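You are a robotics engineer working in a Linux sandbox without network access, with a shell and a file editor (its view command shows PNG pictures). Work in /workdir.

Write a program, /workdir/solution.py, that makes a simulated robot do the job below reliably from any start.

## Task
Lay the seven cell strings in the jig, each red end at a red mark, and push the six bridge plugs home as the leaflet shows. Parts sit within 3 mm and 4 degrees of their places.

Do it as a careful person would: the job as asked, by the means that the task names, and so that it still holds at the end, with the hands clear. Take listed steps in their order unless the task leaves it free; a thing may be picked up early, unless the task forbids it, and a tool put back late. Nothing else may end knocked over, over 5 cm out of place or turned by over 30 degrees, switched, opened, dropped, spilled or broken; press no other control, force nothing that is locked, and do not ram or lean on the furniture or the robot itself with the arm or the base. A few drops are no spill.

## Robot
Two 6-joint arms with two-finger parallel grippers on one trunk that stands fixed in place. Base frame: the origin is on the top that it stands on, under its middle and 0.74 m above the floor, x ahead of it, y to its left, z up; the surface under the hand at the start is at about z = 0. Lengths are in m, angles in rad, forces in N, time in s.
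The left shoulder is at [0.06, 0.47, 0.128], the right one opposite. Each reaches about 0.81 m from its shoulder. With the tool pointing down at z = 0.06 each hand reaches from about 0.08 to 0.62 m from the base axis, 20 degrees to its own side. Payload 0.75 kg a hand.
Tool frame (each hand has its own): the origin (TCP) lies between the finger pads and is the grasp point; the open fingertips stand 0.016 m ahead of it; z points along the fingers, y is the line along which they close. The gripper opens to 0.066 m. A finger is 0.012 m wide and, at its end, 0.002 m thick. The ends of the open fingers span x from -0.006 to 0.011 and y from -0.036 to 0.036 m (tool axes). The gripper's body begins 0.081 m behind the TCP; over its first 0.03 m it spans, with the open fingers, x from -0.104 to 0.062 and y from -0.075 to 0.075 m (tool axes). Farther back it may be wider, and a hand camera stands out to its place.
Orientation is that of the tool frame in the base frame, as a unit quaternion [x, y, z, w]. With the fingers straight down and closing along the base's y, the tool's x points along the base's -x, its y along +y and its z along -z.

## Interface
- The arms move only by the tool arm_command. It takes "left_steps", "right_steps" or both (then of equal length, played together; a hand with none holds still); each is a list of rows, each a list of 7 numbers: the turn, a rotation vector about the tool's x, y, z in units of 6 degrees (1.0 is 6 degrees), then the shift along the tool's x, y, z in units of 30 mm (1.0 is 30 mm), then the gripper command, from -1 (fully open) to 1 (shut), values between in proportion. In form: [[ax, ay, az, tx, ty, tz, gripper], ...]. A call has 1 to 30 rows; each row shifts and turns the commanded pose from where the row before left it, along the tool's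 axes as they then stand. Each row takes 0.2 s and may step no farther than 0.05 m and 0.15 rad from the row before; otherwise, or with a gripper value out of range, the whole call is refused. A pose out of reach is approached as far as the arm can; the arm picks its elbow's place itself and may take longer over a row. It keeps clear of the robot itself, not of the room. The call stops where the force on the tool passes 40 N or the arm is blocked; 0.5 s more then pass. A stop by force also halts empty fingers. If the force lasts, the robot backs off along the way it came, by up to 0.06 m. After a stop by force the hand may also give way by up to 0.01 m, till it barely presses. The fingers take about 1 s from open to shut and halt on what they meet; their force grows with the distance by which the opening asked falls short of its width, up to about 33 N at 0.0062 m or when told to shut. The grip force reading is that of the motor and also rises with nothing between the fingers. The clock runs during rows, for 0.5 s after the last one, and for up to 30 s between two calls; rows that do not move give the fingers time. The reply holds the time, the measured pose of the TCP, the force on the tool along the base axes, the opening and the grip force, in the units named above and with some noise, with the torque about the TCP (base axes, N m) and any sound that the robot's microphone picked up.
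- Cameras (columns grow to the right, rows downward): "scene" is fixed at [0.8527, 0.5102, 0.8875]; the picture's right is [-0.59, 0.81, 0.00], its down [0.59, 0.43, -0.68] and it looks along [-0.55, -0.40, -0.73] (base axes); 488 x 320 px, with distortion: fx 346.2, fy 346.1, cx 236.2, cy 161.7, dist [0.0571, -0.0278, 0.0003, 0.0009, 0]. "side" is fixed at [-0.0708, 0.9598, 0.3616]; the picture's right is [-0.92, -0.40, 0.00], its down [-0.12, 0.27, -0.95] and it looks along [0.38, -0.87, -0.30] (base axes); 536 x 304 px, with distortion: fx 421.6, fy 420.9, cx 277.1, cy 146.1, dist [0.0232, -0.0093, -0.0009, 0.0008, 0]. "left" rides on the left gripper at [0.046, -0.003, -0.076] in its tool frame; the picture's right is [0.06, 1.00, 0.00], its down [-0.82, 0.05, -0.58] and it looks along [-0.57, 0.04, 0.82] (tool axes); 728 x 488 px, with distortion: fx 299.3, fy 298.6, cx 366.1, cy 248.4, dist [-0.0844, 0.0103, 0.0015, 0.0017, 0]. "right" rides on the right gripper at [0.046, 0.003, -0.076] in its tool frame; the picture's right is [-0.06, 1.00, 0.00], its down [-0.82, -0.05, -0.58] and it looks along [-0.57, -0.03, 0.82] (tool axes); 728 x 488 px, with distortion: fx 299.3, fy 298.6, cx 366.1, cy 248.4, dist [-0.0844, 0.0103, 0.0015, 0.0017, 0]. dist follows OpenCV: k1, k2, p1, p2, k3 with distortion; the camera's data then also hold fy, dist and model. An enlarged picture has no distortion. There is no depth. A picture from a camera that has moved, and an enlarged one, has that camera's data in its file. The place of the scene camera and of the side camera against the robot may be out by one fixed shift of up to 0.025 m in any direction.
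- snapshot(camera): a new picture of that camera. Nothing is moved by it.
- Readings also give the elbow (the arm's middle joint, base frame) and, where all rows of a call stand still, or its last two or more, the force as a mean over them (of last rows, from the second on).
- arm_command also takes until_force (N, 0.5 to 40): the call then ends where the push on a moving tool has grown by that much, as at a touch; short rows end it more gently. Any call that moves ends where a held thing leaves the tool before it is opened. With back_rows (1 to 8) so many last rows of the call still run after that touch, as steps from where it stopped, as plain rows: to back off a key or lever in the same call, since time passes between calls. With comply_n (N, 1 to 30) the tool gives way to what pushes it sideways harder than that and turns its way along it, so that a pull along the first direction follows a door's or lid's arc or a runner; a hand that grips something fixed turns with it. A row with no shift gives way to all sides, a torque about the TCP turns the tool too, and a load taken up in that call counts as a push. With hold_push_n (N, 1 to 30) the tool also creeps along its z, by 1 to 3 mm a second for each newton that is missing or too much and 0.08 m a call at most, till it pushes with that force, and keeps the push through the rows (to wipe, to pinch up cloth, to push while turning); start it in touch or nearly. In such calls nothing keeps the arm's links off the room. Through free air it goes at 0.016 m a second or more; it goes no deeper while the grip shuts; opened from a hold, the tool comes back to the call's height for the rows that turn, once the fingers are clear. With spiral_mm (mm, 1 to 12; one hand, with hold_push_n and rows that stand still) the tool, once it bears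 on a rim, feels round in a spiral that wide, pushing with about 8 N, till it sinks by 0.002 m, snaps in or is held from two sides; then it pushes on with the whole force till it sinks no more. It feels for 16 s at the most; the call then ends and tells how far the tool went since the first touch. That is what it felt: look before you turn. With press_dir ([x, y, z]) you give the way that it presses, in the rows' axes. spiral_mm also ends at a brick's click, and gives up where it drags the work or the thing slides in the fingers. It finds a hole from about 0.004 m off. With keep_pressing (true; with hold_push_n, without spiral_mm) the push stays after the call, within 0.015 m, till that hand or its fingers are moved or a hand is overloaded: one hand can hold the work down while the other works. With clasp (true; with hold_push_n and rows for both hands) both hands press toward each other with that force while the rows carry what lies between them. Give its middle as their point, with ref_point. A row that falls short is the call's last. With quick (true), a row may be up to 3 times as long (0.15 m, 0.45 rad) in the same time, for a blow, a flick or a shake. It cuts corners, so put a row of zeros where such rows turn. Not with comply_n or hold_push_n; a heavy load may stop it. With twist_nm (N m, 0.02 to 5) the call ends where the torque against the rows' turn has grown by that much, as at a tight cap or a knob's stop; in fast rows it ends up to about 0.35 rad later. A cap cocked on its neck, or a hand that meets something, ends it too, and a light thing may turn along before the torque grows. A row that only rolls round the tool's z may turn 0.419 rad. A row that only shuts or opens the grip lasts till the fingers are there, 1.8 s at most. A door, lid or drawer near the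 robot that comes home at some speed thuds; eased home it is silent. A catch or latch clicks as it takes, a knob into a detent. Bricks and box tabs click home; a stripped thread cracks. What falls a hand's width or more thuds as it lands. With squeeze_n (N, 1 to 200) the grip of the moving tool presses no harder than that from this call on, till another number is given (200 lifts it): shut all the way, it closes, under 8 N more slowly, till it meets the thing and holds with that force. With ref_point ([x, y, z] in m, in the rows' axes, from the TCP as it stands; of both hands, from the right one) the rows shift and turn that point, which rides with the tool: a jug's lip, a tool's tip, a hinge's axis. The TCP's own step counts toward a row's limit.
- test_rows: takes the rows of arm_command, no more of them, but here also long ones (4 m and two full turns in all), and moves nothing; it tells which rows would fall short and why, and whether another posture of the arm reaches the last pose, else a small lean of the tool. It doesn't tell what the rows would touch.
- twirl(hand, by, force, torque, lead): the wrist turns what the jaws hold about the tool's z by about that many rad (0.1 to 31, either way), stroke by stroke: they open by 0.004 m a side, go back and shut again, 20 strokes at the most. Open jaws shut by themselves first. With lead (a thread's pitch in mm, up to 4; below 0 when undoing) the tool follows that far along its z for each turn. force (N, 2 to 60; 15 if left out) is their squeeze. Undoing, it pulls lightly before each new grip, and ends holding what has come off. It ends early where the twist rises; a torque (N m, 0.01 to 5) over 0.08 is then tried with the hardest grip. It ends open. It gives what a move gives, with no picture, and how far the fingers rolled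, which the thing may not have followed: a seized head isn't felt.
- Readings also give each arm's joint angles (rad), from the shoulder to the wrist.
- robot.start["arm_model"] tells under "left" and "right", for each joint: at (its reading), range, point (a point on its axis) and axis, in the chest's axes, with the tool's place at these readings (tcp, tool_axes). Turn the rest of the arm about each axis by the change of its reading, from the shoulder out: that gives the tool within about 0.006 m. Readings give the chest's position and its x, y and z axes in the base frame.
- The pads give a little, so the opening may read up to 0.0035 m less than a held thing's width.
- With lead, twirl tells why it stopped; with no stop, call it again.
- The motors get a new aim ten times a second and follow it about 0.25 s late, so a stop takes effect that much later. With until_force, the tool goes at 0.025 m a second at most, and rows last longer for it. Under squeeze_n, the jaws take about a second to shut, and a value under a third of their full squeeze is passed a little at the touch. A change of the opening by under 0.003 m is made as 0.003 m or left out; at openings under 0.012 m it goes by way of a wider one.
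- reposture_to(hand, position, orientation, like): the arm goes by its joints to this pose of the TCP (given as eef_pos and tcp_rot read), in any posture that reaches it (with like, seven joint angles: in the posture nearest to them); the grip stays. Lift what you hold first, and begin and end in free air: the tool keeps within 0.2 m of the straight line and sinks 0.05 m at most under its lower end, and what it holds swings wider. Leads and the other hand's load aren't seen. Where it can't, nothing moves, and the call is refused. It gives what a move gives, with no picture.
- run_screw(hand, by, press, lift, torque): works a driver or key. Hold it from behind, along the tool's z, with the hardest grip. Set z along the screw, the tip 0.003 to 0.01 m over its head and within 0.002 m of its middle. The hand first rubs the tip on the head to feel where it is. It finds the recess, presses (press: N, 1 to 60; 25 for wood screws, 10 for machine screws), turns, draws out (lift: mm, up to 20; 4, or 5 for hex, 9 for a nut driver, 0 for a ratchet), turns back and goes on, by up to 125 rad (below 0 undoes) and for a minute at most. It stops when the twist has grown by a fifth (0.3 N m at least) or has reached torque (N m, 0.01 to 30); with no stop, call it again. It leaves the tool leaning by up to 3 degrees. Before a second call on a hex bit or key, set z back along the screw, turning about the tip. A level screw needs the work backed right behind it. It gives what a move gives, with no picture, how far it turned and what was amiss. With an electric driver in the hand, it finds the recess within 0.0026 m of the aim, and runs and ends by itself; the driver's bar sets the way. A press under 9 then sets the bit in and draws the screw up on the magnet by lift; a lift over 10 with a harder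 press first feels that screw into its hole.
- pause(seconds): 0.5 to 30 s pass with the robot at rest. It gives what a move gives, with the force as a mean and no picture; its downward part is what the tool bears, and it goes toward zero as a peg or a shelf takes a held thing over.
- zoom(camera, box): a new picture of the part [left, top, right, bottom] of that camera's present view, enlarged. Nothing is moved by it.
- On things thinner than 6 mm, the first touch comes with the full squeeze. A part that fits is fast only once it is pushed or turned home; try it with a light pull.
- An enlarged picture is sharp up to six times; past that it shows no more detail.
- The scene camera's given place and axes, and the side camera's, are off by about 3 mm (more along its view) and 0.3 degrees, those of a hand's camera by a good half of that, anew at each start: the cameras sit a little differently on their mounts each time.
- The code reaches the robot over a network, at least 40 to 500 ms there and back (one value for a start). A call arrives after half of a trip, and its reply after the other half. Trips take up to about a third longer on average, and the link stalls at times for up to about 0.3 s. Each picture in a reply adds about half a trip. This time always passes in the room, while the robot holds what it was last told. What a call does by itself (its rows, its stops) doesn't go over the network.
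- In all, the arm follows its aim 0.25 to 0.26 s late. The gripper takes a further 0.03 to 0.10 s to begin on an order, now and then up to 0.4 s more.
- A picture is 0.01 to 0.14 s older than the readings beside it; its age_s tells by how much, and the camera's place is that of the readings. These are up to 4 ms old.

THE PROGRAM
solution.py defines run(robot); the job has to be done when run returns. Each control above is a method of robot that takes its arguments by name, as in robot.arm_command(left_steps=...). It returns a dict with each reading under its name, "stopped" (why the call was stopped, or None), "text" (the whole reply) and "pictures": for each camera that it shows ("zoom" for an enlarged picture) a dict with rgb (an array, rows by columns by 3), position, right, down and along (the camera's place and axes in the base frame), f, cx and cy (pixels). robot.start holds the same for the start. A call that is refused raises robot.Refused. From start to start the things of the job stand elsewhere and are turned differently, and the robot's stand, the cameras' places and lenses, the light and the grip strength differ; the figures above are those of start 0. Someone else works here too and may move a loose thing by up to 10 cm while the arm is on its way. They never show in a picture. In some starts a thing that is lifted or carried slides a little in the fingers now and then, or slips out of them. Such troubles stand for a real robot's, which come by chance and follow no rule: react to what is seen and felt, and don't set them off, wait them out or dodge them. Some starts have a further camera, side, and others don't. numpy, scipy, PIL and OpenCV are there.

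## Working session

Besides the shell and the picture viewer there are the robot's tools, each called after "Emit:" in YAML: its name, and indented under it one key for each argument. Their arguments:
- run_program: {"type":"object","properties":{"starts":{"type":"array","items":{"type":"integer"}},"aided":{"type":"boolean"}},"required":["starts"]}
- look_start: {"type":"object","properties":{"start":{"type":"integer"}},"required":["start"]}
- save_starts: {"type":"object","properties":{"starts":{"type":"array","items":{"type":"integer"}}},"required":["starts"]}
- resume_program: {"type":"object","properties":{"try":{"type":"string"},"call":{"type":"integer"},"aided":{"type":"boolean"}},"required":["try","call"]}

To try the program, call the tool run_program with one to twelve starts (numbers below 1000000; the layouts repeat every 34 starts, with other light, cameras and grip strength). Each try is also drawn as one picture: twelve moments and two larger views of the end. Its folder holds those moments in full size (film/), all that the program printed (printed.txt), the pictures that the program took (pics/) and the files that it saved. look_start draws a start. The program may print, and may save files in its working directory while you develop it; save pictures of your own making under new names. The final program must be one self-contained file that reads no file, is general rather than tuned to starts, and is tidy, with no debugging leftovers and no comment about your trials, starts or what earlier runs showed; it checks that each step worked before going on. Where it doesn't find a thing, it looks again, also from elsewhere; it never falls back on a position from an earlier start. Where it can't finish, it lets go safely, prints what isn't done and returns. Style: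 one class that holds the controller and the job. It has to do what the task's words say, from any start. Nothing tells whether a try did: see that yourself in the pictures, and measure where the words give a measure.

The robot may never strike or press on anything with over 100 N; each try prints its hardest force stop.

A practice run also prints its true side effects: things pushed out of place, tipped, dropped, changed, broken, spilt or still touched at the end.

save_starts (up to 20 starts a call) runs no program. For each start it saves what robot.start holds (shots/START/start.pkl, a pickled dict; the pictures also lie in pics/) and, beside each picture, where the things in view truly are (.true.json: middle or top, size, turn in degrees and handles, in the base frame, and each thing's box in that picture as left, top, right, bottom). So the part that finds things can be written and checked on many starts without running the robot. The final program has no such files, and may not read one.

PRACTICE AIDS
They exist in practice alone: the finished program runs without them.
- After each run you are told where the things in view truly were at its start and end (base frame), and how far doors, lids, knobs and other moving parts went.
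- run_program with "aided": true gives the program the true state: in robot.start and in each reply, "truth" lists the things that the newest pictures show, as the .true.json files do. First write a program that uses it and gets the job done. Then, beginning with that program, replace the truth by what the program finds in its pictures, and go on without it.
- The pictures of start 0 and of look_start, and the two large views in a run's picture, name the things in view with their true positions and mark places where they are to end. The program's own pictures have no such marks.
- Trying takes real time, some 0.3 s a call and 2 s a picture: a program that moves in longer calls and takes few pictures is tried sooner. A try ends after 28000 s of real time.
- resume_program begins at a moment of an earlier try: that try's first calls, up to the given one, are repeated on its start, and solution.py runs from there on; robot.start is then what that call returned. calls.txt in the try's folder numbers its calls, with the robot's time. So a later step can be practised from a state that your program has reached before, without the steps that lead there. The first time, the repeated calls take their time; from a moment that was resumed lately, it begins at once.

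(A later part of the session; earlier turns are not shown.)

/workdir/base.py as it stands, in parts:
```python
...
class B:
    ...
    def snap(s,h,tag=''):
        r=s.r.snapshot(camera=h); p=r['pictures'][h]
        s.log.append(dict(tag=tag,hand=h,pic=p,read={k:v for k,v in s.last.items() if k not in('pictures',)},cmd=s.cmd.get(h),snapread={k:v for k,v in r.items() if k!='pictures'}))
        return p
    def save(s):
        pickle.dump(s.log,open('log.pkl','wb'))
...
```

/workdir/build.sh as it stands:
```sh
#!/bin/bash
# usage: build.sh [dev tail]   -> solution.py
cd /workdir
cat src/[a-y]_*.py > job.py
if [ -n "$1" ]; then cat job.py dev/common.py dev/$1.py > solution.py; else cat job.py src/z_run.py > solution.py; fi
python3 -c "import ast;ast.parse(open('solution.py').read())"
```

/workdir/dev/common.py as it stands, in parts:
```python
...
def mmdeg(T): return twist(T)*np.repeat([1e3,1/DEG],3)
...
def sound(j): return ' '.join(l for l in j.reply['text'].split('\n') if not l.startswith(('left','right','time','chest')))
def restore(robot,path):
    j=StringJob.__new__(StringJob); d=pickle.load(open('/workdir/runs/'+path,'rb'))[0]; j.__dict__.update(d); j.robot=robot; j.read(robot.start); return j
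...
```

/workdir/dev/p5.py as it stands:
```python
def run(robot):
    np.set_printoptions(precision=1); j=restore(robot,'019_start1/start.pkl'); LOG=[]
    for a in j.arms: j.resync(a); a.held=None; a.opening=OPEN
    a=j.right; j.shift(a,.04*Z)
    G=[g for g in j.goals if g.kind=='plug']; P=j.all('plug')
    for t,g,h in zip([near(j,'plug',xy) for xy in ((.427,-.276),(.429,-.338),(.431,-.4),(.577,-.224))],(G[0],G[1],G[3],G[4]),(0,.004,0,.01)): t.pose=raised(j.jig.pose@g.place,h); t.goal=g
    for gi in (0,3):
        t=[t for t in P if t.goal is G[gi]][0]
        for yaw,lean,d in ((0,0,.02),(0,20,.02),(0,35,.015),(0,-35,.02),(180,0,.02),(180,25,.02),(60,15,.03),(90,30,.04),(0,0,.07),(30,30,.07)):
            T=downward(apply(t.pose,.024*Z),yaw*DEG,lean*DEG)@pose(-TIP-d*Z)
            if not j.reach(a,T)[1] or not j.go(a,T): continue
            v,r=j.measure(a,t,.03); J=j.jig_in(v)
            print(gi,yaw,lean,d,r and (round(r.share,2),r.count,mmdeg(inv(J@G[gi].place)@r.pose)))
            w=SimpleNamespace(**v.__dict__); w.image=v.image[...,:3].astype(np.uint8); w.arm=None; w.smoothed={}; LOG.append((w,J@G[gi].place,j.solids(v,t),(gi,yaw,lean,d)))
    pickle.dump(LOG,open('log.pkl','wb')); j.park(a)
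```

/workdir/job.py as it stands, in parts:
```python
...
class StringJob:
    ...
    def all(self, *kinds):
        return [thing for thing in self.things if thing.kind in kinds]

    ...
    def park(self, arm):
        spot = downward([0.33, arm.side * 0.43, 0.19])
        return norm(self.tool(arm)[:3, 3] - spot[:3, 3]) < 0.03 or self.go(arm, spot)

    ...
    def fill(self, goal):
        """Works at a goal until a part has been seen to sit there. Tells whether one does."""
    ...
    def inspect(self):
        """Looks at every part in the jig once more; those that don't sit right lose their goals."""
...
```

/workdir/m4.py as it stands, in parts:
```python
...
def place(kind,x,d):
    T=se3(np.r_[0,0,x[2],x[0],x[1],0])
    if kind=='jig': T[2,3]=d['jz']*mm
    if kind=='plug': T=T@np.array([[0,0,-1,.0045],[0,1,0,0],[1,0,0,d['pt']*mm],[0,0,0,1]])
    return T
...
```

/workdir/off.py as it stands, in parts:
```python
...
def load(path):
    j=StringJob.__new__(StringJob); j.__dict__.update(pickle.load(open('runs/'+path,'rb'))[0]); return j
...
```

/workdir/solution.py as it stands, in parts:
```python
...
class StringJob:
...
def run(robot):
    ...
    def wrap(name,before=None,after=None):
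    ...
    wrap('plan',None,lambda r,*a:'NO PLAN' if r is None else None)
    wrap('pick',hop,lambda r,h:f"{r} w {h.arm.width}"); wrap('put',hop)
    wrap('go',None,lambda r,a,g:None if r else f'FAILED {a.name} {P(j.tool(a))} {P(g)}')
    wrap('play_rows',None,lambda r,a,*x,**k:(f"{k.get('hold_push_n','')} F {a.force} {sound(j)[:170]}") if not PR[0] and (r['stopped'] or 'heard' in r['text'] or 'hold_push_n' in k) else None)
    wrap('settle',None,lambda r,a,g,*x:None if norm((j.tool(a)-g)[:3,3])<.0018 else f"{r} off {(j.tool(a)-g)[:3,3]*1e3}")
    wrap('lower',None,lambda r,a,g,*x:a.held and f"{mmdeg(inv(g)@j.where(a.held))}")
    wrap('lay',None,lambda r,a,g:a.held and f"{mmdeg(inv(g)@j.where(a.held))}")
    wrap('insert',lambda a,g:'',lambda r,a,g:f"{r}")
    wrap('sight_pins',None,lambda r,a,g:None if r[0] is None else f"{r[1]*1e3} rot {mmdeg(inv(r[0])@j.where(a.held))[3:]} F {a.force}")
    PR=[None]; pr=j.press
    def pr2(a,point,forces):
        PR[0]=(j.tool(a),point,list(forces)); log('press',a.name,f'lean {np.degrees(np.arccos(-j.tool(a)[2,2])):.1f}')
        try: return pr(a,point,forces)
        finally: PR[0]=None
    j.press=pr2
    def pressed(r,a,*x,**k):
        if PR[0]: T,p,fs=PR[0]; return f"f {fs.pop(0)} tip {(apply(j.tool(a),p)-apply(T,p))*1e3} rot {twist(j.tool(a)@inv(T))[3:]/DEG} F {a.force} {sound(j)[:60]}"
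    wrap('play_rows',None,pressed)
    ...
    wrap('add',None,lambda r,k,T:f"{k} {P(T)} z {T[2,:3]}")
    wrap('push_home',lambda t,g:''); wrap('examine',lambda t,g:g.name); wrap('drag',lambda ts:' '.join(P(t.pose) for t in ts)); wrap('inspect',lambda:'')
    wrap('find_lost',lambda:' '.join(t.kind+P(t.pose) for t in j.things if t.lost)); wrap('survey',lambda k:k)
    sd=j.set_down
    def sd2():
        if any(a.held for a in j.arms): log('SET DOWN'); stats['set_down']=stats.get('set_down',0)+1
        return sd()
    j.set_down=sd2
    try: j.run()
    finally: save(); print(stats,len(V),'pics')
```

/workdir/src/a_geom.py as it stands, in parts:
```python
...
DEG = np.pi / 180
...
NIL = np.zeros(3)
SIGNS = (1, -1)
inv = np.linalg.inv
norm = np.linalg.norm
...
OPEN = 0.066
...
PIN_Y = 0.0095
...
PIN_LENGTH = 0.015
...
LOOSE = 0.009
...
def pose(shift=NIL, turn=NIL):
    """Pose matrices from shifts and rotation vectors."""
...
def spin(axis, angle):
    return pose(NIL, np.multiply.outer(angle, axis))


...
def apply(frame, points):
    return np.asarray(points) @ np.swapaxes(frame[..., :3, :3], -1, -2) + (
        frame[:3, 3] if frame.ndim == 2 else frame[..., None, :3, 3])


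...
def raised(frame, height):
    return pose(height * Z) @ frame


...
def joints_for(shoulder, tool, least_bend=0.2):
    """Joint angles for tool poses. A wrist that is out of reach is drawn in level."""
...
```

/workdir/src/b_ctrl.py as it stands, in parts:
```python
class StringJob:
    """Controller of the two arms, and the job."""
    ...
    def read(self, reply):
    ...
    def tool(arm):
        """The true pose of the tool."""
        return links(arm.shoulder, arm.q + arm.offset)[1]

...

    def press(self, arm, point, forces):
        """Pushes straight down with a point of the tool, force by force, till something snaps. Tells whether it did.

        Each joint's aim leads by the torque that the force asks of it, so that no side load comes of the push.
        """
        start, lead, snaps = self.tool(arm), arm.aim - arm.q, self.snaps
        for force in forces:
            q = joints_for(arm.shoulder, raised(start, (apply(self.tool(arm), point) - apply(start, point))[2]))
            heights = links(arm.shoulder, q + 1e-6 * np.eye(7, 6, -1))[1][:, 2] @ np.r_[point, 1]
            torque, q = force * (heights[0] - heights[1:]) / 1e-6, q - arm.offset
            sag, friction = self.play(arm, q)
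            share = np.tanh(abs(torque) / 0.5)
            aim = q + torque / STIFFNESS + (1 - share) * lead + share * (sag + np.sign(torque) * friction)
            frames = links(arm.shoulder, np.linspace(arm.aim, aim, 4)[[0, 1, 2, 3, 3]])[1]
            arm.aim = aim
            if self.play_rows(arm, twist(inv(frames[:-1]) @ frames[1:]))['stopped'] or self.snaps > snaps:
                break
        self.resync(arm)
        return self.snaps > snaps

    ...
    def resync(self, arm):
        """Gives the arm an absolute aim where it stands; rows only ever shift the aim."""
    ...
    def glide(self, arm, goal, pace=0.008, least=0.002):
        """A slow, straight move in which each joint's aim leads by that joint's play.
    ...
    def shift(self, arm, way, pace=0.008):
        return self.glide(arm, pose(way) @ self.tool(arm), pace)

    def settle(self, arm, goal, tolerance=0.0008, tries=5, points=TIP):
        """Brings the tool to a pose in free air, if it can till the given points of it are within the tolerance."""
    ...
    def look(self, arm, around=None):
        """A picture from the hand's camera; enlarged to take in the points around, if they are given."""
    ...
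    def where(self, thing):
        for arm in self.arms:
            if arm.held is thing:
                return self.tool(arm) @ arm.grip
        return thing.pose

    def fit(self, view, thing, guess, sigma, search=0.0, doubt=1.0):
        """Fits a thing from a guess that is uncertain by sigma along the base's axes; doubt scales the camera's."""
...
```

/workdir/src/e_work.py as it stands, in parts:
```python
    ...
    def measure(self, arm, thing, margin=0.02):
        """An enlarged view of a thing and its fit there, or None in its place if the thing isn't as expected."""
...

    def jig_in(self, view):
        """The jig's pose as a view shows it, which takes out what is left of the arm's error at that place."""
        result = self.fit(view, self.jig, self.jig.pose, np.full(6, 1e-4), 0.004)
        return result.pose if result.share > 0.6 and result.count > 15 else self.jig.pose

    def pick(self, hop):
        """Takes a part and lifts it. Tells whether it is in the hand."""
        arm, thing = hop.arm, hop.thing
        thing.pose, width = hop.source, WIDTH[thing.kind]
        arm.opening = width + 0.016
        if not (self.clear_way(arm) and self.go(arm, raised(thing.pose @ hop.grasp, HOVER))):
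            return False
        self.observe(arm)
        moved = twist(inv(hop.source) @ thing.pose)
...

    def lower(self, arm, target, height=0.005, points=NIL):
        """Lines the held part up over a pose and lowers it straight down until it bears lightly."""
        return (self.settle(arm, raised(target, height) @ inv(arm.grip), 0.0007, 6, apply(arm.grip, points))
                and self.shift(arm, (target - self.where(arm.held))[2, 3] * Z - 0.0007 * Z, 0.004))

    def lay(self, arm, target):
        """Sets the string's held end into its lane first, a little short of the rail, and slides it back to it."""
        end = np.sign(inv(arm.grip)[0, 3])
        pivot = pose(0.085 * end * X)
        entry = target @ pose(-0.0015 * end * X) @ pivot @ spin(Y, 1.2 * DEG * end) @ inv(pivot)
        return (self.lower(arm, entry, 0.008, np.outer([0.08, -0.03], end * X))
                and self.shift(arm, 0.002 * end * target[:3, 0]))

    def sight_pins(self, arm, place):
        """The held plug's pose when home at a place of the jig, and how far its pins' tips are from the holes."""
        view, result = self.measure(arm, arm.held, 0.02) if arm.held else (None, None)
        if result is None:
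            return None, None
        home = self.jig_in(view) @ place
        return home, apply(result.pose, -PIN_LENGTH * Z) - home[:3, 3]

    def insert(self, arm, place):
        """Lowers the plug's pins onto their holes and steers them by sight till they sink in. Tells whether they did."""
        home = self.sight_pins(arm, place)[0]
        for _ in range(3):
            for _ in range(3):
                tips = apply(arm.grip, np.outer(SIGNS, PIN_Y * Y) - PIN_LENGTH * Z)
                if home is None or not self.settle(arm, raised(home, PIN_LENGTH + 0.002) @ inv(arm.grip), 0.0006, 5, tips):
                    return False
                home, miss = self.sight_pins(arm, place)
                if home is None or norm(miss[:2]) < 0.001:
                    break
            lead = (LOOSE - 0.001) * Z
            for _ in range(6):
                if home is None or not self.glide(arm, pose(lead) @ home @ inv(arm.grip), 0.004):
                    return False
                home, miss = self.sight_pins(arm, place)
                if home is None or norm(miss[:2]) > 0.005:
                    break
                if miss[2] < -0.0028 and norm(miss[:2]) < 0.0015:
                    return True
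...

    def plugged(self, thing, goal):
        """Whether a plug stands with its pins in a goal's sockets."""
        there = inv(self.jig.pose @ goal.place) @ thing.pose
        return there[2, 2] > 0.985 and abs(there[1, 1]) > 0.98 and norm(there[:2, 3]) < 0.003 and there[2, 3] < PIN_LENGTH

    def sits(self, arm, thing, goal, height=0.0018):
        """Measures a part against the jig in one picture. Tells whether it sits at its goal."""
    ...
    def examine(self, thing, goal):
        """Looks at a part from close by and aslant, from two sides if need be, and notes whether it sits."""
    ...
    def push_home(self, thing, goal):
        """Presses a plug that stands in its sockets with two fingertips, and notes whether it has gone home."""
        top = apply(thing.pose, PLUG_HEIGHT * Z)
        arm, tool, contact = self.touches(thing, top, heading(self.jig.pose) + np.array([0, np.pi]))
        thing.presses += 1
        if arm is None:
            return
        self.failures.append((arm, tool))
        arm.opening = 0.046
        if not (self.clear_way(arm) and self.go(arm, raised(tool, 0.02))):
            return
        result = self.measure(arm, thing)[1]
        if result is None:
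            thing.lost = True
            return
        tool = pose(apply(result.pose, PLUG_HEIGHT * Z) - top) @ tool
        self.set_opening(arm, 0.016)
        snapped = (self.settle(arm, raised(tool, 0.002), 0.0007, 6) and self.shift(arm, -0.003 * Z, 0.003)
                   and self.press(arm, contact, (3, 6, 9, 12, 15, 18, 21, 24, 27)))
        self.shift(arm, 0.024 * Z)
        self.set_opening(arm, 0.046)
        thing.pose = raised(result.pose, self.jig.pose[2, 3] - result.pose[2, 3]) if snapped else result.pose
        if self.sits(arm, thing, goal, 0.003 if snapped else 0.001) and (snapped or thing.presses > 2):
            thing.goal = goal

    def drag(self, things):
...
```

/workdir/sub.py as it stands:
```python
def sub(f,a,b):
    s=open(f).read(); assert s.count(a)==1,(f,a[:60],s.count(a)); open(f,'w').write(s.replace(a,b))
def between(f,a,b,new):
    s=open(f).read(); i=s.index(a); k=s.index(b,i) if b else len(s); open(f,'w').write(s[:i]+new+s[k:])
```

```bash
cd /workdir && python3 - <<'E'
from sub import *
f='src/e_work.py'
between(f,'    def jig_in(','    def pick(','''    def jig_in(self, view):
        """The jig's pose as a view shows it, which takes out what is left of the arm's error at that place.

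        Where the view holds too little of the jig, the camera's whole picture is taken instead.
        """
        result = self.fit(view, self.jig, self.jig.pose, np.full(6, 1e-4), 0.004)
        if result.share < 0.6 or result.count < 36:
            result = self.fit(self.look(view.arm), self.jig, self.jig.pose, np.full(6, 1e-4), 0.004)
        return result.pose if result.share > 0.6 and result.count > 15 else self.jig.pose

''')
between(f,'    def lower(','    def plugged(','''    def lower(self, arm, target, height=0.005, points=NIL):
        """Lines the held part up over a pose and lowers it until it bears lightly. Tells whether it got there."""
        for _ in range(3):
            if not (self.settle(arm, raised(target, height) @ inv(arm.grip), 0.0007, 6, apply(arm.grip, points))
                    and arm.held and self.shift(arm, (target - self.where(arm.held))[2, 3] * Z - 0.0007 * Z, 0.004)):
                return False
            if arm.held and norm((self.where(arm.held) - target)[:3, 3]) < 0.003:
                return True
        return False

    def lay(self, arm, target):
        """Sets the string's held end into its lane first, a little short of the rail, and slides it back to it."""
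        end = np.sign(inv(arm.grip)[0, 3])
        pivot = pose(0.085 * end * X)
        entry = target @ pose(-0.0015 * end * X) @ pivot @ spin(Y, 1.2 * DEG * end) @ inv(pivot)
        if not self.lower(arm, entry, 0.008, np.outer([0.08, -0.03], end * X)):
            return False
        for more in (0.0005, 0.001, 0.002):
            short = -end * (inv(target) @ self.tool(arm) @ arm.grip)[0, 3]
            if short > 0.0004:
                self.shift(arm, (short + more) * end * target[:3, 0])
        return True

    def sight_pins(self, arm, place):
        """The held plug's pose when home at a place of the jig, and how far its pins' tips are from the holes."""
        view, result = self.measure(arm, arm.held) if arm.held else (None, None)
        if result is None:
            return None, None
        home = self.jig_in(view) @ place
        return home, apply(result.pose, -PIN_LENGTH * Z) - home[:3, 3]

    def insert(self, arm, place):
        """Lines the plug's pins up over their holes by sight and presses them half in. Tells whether they went in."""
        home = self.sight_pins(arm, place)[0]
        for offset in np.array([NIL, NIL, NIL, X, -X, Y, -Y]) * 0.0009:
            for _ in range(3):
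                tips = apply(arm.grip, np.outer(SIGNS, PIN_Y * Y) - PIN_LENGTH * Z)
                if home is None or not self.settle(
                        arm, pose(offset + (PIN_LENGTH + 0.0025) * Z) @ home @ inv(arm.grip), 0.0006, 5, tips):
                    return False
                home, miss = self.sight_pins(arm, place)
                if home is None or norm((miss - offset)[:2]) < 0.0008:
                    break
            if home is None or not self.glide(arm, pose(offset + (PIN_LENGTH - 0.003) * Z) @ home @ inv(arm.grip), 0.004):
                return False
            self.press(arm, arm.grip[:3, 3], (3, 5.5, 8, 10), home[2, 3] + LOOSE - 0.001)
            home, miss = self.sight_pins(arm, place)
            if home is not None and miss[2] < -0.004 and norm(miss[:2]) < 0.003:
                return True
            self.shift(arm, 0.005 * Z)
        return False

''')
sub(f,"(3, 6, 9, 12, 15, 18, 21, 24, 27)))","(3, 6, 9, 12, 15, 18, 21, 23)))")
sub(f,'''        thing.pose = raised(result.pose, self.jig.pose[2, 3] - result.pose[2, 3]) if snapped else result.pose
        if self.sits(arm, thing, goal, 0.003 if snapped else 0.001) and (snapped or thing.presses > 2):
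            thing.goal = goal
''','''        thing.pose = self.jig.pose @ goal.place if snapped else result.pose
        if self.sits(arm, thing, goal, 0.005) and snapped:
            thing.goal = goal
        elif thing.presses > 2:
            self.examine(thing, goal)
''')
f='src/b_ctrl.py'
sub(f,'''    def press(self, arm, point, forces):
        """Pushes straight down with a point of the tool, force by force, till something snaps. Tells whether it did.

        Each joint's aim leads by the torque that the force asks of it, so that no side load comes of the push.
        """
        start, lead, snaps = self.tool(arm), arm.aim - arm.q, self.snaps
        for force in forces:
            q = joints_for(arm.shoulder, raised(start, (apply(self.tool(arm), point) - apply(start, point))[2]))
''','''    def press(self, arm, point, forces, floor=0.0):
        """Pushes straight down with a point of the tool, force by force, till it is at a floor or something snaps.

        Each joint's aim leads by the torque that the force asks of it, so that no side load comes of the push.
        Tells whether there was a snap.
        """
        start, lead, snaps = self.tool(arm), arm.aim - arm.q, self.snaps
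        for force in forces:
            height = apply(self.tool(arm), point)[2]
            if height < floor:
                break
            q = joints_for(arm.shoulder, raised(start, height - apply(start, point)[2]))
''')
f='dev/trace.py'
sub(f,"def run(robot):\n    np.set_printoptions(precision=1); j=StringJob(robot); F=","def traced(j,body):\n    np.set_printoptions(precision=1); F=")
sub(f,"    try: j.run()\n    finally: save(); print(stats,len(V),'pics')\n","    try: body()\n    finally: save(); print(stats,len(V),'pics')\n")
sub(f,"def pr2(a,point,forces):","def pr2(a,point,forces,*x):")
sub(f,"try: return pr(a,point,forces)","try: return pr(a,point,forces,*x)")
sub(f,"F {a.force} {sound(j)[:60]}\"","F {a.force[2]} {'SNAP' if 'snap' in r['text'] else ''} {r['stopped'] or ''}\"")
sub(f,"""    wrap('sight_pins',None,lambda r,a,g:None if r[0] is None else f"{r[1]*1e3} rot {mmdeg(inv(r[0])@j.where(a.held))[3:]} F {a.force}")""",
"""    JF=[None]; fit=j.fit
    def fit2(v,t,*a,**k):
        r=fit(v,t,*a,**k)
        if t is j.jig: JF[0]=f"{'wide' if v.focal[0]<330 else 'zoom'} {r.share:.2f} {r.count}"
        return r
    j.fit=fit2
    wrap('sight_pins',None,lambda r,a,g:None if r[0] is None else f"{r[1]*1e3} rot {mmdeg(inv(r[0])@j.where(a.held))[3:]} jig {JF[0]} {(r[0]-j.jig.pose@g)[:3,3]*1e3}")""")
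E
cat dev/trace.py >> dev/common.py; cat > dev/trace.py <<'E'
def run(robot):
    j=StringJob(robot); traced(j,j.run)
E
cat > dev/plugs.py <<'E'
def run(robot):
    import glob
    cands=[]
    for f in sorted(glob.glob('/workdir/runs/*/start.pkl')):
        d=pickle.load(open(f,'rb'))[0]
        if np.allclose(d['left'].lens.focal,[robot.start['pictures']['left']['f']]*2,atol=2) if 'left' in robot.start['pictures'] else f.split('/')[-2]==open('/workdir/dev/which').read().strip(): cands.append(f)
    j=restore(robot,open('/workdir/dev/which').read().strip()+'/start.pkl'); j.snaps=0
    for t in j.things: t.presses=0
    for t,g in zip(j.all('string'),j.goals): t.pose=j.jig.pose@g.place; t.goal=g
    for a in j.arms: a.opening=OPEN; j.resync(a)
    traced(j,lambda:([j.fill(g) for g in j.goals[7:]],j.inspect(),[j.park(a) for a in j.arms]))
E
python3 - <<'E'
from sub import *
between('/workdir/dev/plugs.py',"    import glob","    j=restore","")
E
echo 028_start8 > dev/which; ./build.sh plugs; awk '$2>509 && $2<513' runs/028_start8/calls.txt
```

```text
298 509.7 s arm_command
299 511.4 s arm_command
300 511.6 s zoom
```

Emit:
resume_program:
  try: "028_start8"
  call: 299

```text
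start 8: the program ran to its end; ended at 1259 s after 458 calls; force stops 0; side effects: none; picture: runs/029_start8/film.png
truly, at the start (base frame, m): short cell string middle [0.269, 0.443, 0.011], turned -120.0 degrees; short cell string middle [0.347, 0.333, 0.011], turned 87.0 degrees; short cell string middle [0.357, 0.242, 0.011], turned -84.0 degrees; short cell string middle [0.364, 0.17, 0.011], turned -93.0 degrees; short cell string middle [0.347, -0.271, 0.011], turned 88.0 degrees; short cell string middle [0.322, -0.353, 0.011], turned -85.0 degrees; short cell string middle [0.318, -0.526, 0.011], turned 169.0 degrees; bridge plug middle [0.512, -0.229, 0.006], turned -74.0 degrees; bridge plug middle [0.681, -0.257, 0.006], turned 164.0 degrees; bridge plug middle [0.478, -0.363, 0.027], turned -90.0 degrees; bridge plug middle [0.696, -0.344, 0.006], turned 94.0 degrees; bridge plug middle [0.421, -0.419, 0.006], turned 157.0 degrees; bridge plug middle [0.689, -0.44, 0.006], turned -26.0 degrees; bridge plug holder middle [0.5, -0.363, 0.011], turned -90.0 degrees; leaflet middle [0.62, 0.024, 0.133], turned -87.0 degrees
truly, at the end (base frame, m): short cell string middle [0.361, 0.042, 0.029], turned -90.0 degrees; short cell string middle [0.36, -0.003, 0.029], turned 90.0 degrees; short cell string middle [0.36, 0.086, 0.029], turned 90.0 degrees; short cell string middle [0.36, -0.048, 0.029], turned -90.0 degrees; short cell string middle [0.36, -0.093, 0.029], turned 90.0 degrees; short cell string middle [0.359, -0.184, 0.029], turned 90.0 degrees; short cell string middle [0.36, -0.137, 0.029], turned -90.0 degrees; bridge plug middle [0.256, -0.161, 0.028], turned -90.0 degrees; bridge plug middle [0.256, 0.02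, 0.028], turned 90.0 degrees; bridge plug middle [0.464, -0.116, 0.028], turned -90.0 degrees; bridge plug middle [0.256, -0.071, 0.028], turned -90.0 degrees; bridge plug middle [0.464, 0.065, 0.028], turned 90.0 degrees; bridge plug middle [0.464, -0.026, 0.028], turned 90.0 degrees; bridge plug holder middle [0.499, -0.364, 0.011], turned -90.0 degrees
{'fill': 6, 'pick': 10, 'put': 10, 'insert': 6, 'push_home': 6, 'inspect': 1, 'examine': 2} 128 pics
```

```bash
cd /workdir; cat > tr.sh <<'E'
#!/bin/bash
# tr.sh run [from] [to]
grep -v "measure -> [01]" runs/$1/trace.txt | sed 's/play_rows -> //; s/sight_pins -> //; s/stops so far[^N]*N//' | awk -v a=${2:-0} -v b=${3:-99999} '$1>=a && $1<=b' | grep -v "pick -> True\|  put \|insert $" | sed 's/  */ /g' | cut -c1-150
E
chmod +x tr.sh; ./tr.sh $(ls -t runs | head -1)
```

```text
 513.2 fill == bridge plug 1
 513.2 pick right [ 475.8 -367.8 22. ] > [ 463. -120.1 32.1] lean 20 cost 0.00 bridge plug 1
 534.2 [ 0. 1.6 14.9] rot [-0.2 1. -0.1] jig zoom 0.99 82 [ 0.2 -0.7 0.3]
 542.5 settle -> True off [ 0.1 -1.3 -2.8]
 542.5 [ 0.5 -2.1 -0.1] rot [-0.4 0.3 0.1] jig zoom 0.95 63 [ 0.3 -0.8 0.2]
 550.3 settle -> True off [0.9 0.6 1.9]
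 550.3 [ 1.3 -0.1 5. ] rot [-0.1 -0.8 -0.6] jig zoom 0.99 73 [ 0.2 -0.5 0.4]
 553.7 [-0.4 -0.2 2.4] rot [0.2 0.6 0.4] jig zoom 0.96 71 [ 0.1 -0.7 0.4]
 555.7 press right lean 20.1
 557.2 f 3 tip [ 0.4 0.3 -0.6] rot [ 0.3 -0.2 -0.5] F 4.9 
 558.7 f 5.5 tip [ 0.5 -0.9 -2.8] rot [ 0.7 0.4 -0.9] F 6.0 
 560.2 f 8 tip [ 0.2 -0.7 -3.4] rot [ 0.8 0.5 -1.3] F 9.3 
 561.7 f 10 tip [-0.7 0.3 -6.9] rot [ 1.1 0.9 -1.5] F 11.9 
 562.6 [ 0.1 -0.2 -8.3] rot [ 0.5 -2.2 -0.9] jig zoom 0.91 43 [ 0.2 -0.5 0. ]
 562.6 insert -> True
 568.1 sits -> False [-0.5 -0.2 7.3 0.7 -2.6 -0. ]
 568.1 push_home 
 579.0 press right lean 0.3
 580.4 f 3 tip [-1.1 -1. -2.5] rot [-0.3 0.3 0.1] F 3.0 
 581.9 f 6 tip [-0.1 -0.7 -3.1] rot [-0.2 0. 0.1] F 9.7 
 583.4 f 9 tip [ 0.3 -0.9 -3.7] rot [-0.2 -0.1 0.2] F 10.4 
 584.9 f 12 tip [-0.5 -1. -4.9] rot [-0.2 0.1 0.2] F 15.2 
 586.4 f 15 tip [-0.1 -1.2 -9.5] rot [-0.4 0.2 0.4] F 13.8 SNAP 
 590.8 sits -> True [-0.9 -0.7 2.5 -2.3 -0.3 -0.7]
 590.8 fill == bridge plug 2
 590.8 pick right [ 686.4 -443.1 5.4] > [463.7 -30.1 32.1] lean -42 cost 1.05 bridge plug 2
 616.9 [-1.1 -0.9 11.9] rot [-0. -0.2 0.3] jig wide 1.00 23 [0.4 0.1 0.2]
 626.0 [ 0.2 -0.8 3. ] rot [-0.3 0. 0.1] jig wide 1.00 23 [ 0.1 -0. 0.4]
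 634.0 [ 0.2 -1.7 2.4] rot [ 1.6 0.3 -0.2] jig wide 1.00 25 [ 0.2 -0. 0.3]
 642.0 settle -> True off [-0.7 1.5 -1. ]
 642.0 [-0.5 0.7 2. ] rot [0.7 0. 0.1] jig wide 1.00 20 [0.3 0.2 0.3]
 644.4 press right lean 42.8
 645.9 f 3 tip [-0.2 -1. -2.5] rot [ 0.9 0.8 -0.8] F 6.1 
 647.4 f 5.5 tip [-0.2 -1.2 -4.4] rot [ 1.6 1.3 -1.3] F 9.6 
 648.9 f 8 tip [-1.1 -1.7 -9.3] rot [ 2.2 2.4 -1.8] F 12.4 
 649.8 [-0.5 -0.1 -7.2] rot [-2.3 0.1 -1.2] jig wide 1.00 13 [0. 0. 0.]
 649.8 insert -> True
 655.5 sits -> False [-1. -0.4 8.7 2.8 0.1 -0.2]
 655.5 push_home 
 675.3 press right lean 12.1
 676.9 f 3 tip [-0.3 0.7 -1.9] rot [ 0.3 -0. 0.2] F 8.6 
 678.3 f 6 tip [-1.3 0.1 -2.3] rot [0.1 0.3 0.2] F 9.1 
 679.8 f 9 tip [-2.2 0.7 -2.2] rot [0.3 0.4 0.3] F 14.3 
 681.3 f 12 tip [-1.5 0.3 -2.9] rot [0.8 0.9 0.2] F 15.2 
 682.8 f 15 tip [-1.7 0.1 -3.5] rot [0.9 1.1 0.1] F 16.1 
 684.2 f 18 tip [-1.5 -0.1 -4.2] rot [1.1 1.3 0. ] F 25.0 
 685.7 f 21 tip [-1.9 -0. -8. ] rot [ 1.3 2. -0.2] F 22.4 SNAP 
 690.4 sits -> True [-0.1 -0.2 0.1 0.7 0.6 -0.2]
 690.4 fill == bridge plug 3
 690.4 pick right [ 411.9 -424.3 12.8] > [143.5 46.5 6. ] lean 90 cost 3.14 None
 728.5 lower -> [-1.4 -0.7 0.4 -0.2 0.1 -0.3]
 733.5 pick left [143.7 47.2 7.4] > [464.4 59.9 32.1] lean -42 cost 0.60 bridge plug 3
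 764.1 [-2.3 -0.8 13.5] rot [-0.4 0.1 0.1] jig wide 0.93 26 [0.2 1.7 0.6]
 773.4 settle -> True off [1.1 0.1 2.8]
 773.4 [0.1 0.6 5.4] rot [ 0.9 0.1 -0.3] jig wide 0.94 29 [0.4 1.5 0.1]
 775.8 press left lean 42.8
 777.3 f 3 tip [ 0.9 1.3 -1. ] rot [-0.4 0.6 0.4] F 4.9 
 778.8 f 5.5 tip [ 0.2 2.1 -5.8] rot [-1. 1.5 1. ] F 8.2 
 779.7 [-1.1 0.5 -6.9] rot [ 1. -0.3 1.1] jig wide 0.83 20 [0.7 1.4 0.2]
 779.7 insert -> True
 785.4 sits -> False [-1. 0.7 9.3 -0.5 0.3 0.1]
 785.4 push_home 
 801.0 press left lean 3.6
 802.5 f 3 tip [-0.9 -0.3 -1. ] rot [-0.2 0.2 -0. ] F 10.9 
 804.0 f 6 tip [-1.2 0. -1. ] rot [-0.1 0.2 -0.1] F 8.9 
 805.5 f 9 tip [-0.8 0.2 -0.8] rot [-0.1 0.1 -0.1] F 12.5 
 807.0 f 12 tip [-1.3 0.1 -0.2] rot [-0.2 0.2 -0.1] F 14.4 
 808.5 f 15 tip [-1.3 0.1 -0.4] rot [-0. 0.3 -0.1] F 16.3 
 810.0 f 18 tip [-1. 0.3 -2.2] rot [-0.1 0.3 -0. ] F 21.1 
 811.4 f 21 tip [-1.1 0.4 -6.6] rot [ 0.1 0.4 -0. ] F 24.4 SNAP 
 817.0 sits -> True [-0.6 1. 1.3 0.5 -0.5 0.2]
 817.0 fill == bridge plug 4
 817.0 pick right [ 511.2 -229.7 13. ] > [ 180. -158. 6.] lean 90 cost 2.68 None
 875.6 lower -> [-1. 1.2 -0.9 0.7 0.3 -0.2]
 881.4 pick right [ 181.2 -157.1 7. ] > [ 254.7 -163.4 32.1] lean -42 cost 0.53 bridge plug 4
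 916.4 [ 2. -1. 13.6] rot [ 0.2 -2.4 -0.3] jig wide 1.00 32 [-1.2 -0.4 0.2]
 925.4 [-0.4 0.1 2.1] rot [ 0.8 -0.1 -0.4] jig wide 1.00 33 [-1.1 -0.7 0.2]
 927.7 press right lean 43.5
 929.2 f 3 tip [-0.1 0. -1.9] rot [-0.4 -0.6 0.3] F 6.3 
 930.7 f 5.5 tip [ 0.1 0.2 -5.9] rot [-0.7 -1.2 0.6] F 8.8 
 931.6 [ 0.7 -0. -7.9] rot [-1. -1.6 0.9] jig wide 0.77 17 [-1.4 -0.6 0.4]
 931.6 insert -> True
 937.2 sits -> False [ 0.9 0.5 9.2 -2.7 -1.6 0.5]
 937.2 push_home 
 947.3 press right lean 0.2
 948.8 f 3 tip [-0.4 -1.3 -1.2] rot [-0.3 0.1 0.1] F 6.3 
 950.3 f 6 tip [ 0.4 -0.7 -2.3] rot [-0.1 -0.2 -0. ] F 10.0 
 951.8 f 9 tip [ 0.3 -0.9 -3. ] rot [-0.2 -0.1 -0. ] F 12.2 
 953.2 f 12 tip [ 0. -1.4 -4.5] rot [-0.3 -0.1 -0. ] F 14.0 
 954.7 f 15 tip [ 0.3 -1.3 -8. ] rot [-0.4 -0. 0. ] F 16.8 SNAP 
 959.2 sits -> True [-0.3 -0.1 0.3 -0.1 0.2 0. ]
 959.2 fill == bridge plug 5
 959.2 pick right [ 689.7 -350. 6. ] > [ 180. -113. 6.] lean 125 cost 3.18 None
1005.2 lower -> [-0. 0.1 1. 0.1 -0.6 0. ]
1010.3 pick right [ 180.1 -114. 6. ] > [255.4 -73.4 32.1] lean -42 cost 0.50 bridge plug 5
1045.5 [ 0.3 1.7 16.4] rot [ 1.4 0.7 -0.3] jig wide 1.00 27 [-1.2 -0.5 0.4]
1054.4 [-1.1 -0.5 3.5] rot [-0.4 -0.3 0.1] jig wide 0.95 21 [-1.1 -0.6 0.1]
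1062.7 [-0.2 0.5 2. ] rot [ 0.2 -0. -0.3] jig wide 1.00 30 [-1. -0.3 -0.2]
1065.0 press right lean 41.8
1066.4 f 3 tip [-0.3 -0.3 -5.1] rot [-0.2 -0.7 0.4] F 4.9 
1067.3 [ 0.5 -0.2 -7.6] rot [ 0.1 -1. -0.1] jig wide 0.89 24 [-0.9 -0.1 -0.1]
1067.3 insert -> True
1073.1 sits -> False [ 0.7 0.7 10.6 0.3 -0.9 -0.1]
1073.1 push_home 
1083.5 press right lean 0.3
1085.0 f 3 tip [-1.8 -0.3 -1.1] rot [-0.1 0.2 0. ] F 7.1 
1086.4 f 6 tip [-1.5 -0.5 -1.1] rot [-0.1 0.1 0. ] F 8.3 
1087.9 f 9 tip [-0.8 -0.6 -2.4] rot [-0.3 0. 0.1] F 10.1 
1089.5 f 12 tip [-1.1 -0.2 -3.3] rot [-0.2 0.1 0.1] F 13.5 
1090.9 f 15 tip [-1.2 -1.3 -6.9] rot [-0.5 0.1 0.1] F 11.7 SNAP 
1095.4 sits -> True [-0.2 -0.3 0. 0.7 0.1 0.1]
1095.4 fill == bridge plug 6
1095.4 pick right [ 677.5 -268.2 6.1] > [ 180. -113. 6.] lean 140 cost 4.01 None
1140.2 lower -> [ 0.3 1.4 -1.6 0.3 0.2 0.2]
1145.2 pick right [ 181.4 -111.4 5.7] > [256.1 16.6 32.1] lean -42 cost 0.53 bridge plug 6
1179.5 [-0.4 1.4 14.8] rot [-1.8 0. 0.1] jig wide 0.96 25 [0.1 0.4 0.3]
1185.4 [-0.3 -0.3 3.1] rot [ 0.9 -0. -0.2] jig wide 1.00 28 [-0.1 0.4 0.1]
1187.8 press right lean 41.1
1189.3 f 3 tip [-0.5 -1.1 -3.3] rot [ 0.4 1. -0.6] F 6.9 
1190.7 f 5.5 tip [-1.3 -1.3 -7.9] rot [ 0.6 2. -1. ] F 10.1 
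1191.6 [-0.5 0.1 -8.1] rot [-1.3 -1.4 -0.9] jig wide 0.94 17 [ 0.1 0.3 -0. ]
1191.6 insert -> True
1197.3 sits -> False [-0.4 0.1 7.9 1.2 1.1 0.2]
1197.3 push_home 
1216.6 press left lean 0.1
1218.1 f 3 tip [-0.2 0. -1.1] rot [-0.1 0. 0. ] F 6.7 
1219.6 f 6 tip [-0.1 0.1 -2. ] rot [-0.1 -0. 0. ] F 11.0 
1221.0 f 9 tip [-0.6 -0.1 -2.6] rot [-0.1 -0.2 -0.1] F 14.3 
1222.5 f 12 tip [-0.1 0.9 -6.6] rot [ 0.3 -0.2 -0.2] F 13.1 SNAP 
1227.4 sits -> True [-0.6 0.6 1.4 0.2 -0.1 -0. ]
1227.4 inspect 
1230.9 sits -> False [-2.1 1.5 4.1 -0.2 -1.4 -0.1]
1230.9 sits -> True [ 0.3 0.3 -0.2 -0.1 0. -0.1]
1230.9 sits -> True [-0.5 0.6 -0.4 -0.2 0.2 0.2]
1230.9 sits -> True [-1. 0.7 1.8 0.3 -0.3 -0.2]
1230.9 sits -> True [ 1. 2. 3.3 0.8 -1. -0.1]
1230.9 sits -> True [-0.1 -0.2 0. 0. 0.1 0.1]
1230.9 sits -> True [ 0.6 0.3 -0.4 0. -0.2 0.2]
1230.9 examine bridge plug 3
1235.9 sits -> True [-0.3 0.8 0.7 -0.8 -0.8 0.1]
1243.5 sits -> True [ 0.7 0.3 -1.2 -0.1 0.6 0. ]
1243.5 sits -> True [ 0.1 0. -0.3 0.1 0.1 0.3]
1243.5 sits -> False [-2.9 -1.2 5.4 -0.4 -1.4 -0.2]
1243.5 sits -> True [ 0.2 1. -0.7 0.1 -0.3 0. ]
1243.5 sits -> True [ 0.7 -0.2 0.9 -0.9 -1.3 0.4]
1243.5 sits -> True [ 0.5 -0.9 0.7 -0.7 -1.4 0.6]
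1243.5 examine bridge plug 1
1248.1 sits -> False [-1. -1. 1.7 -0.2 -1.1 -1. ]
1252.7 sits -> True [-0. -0.1 -0.1 -0.1 -0.6 0.4]
```

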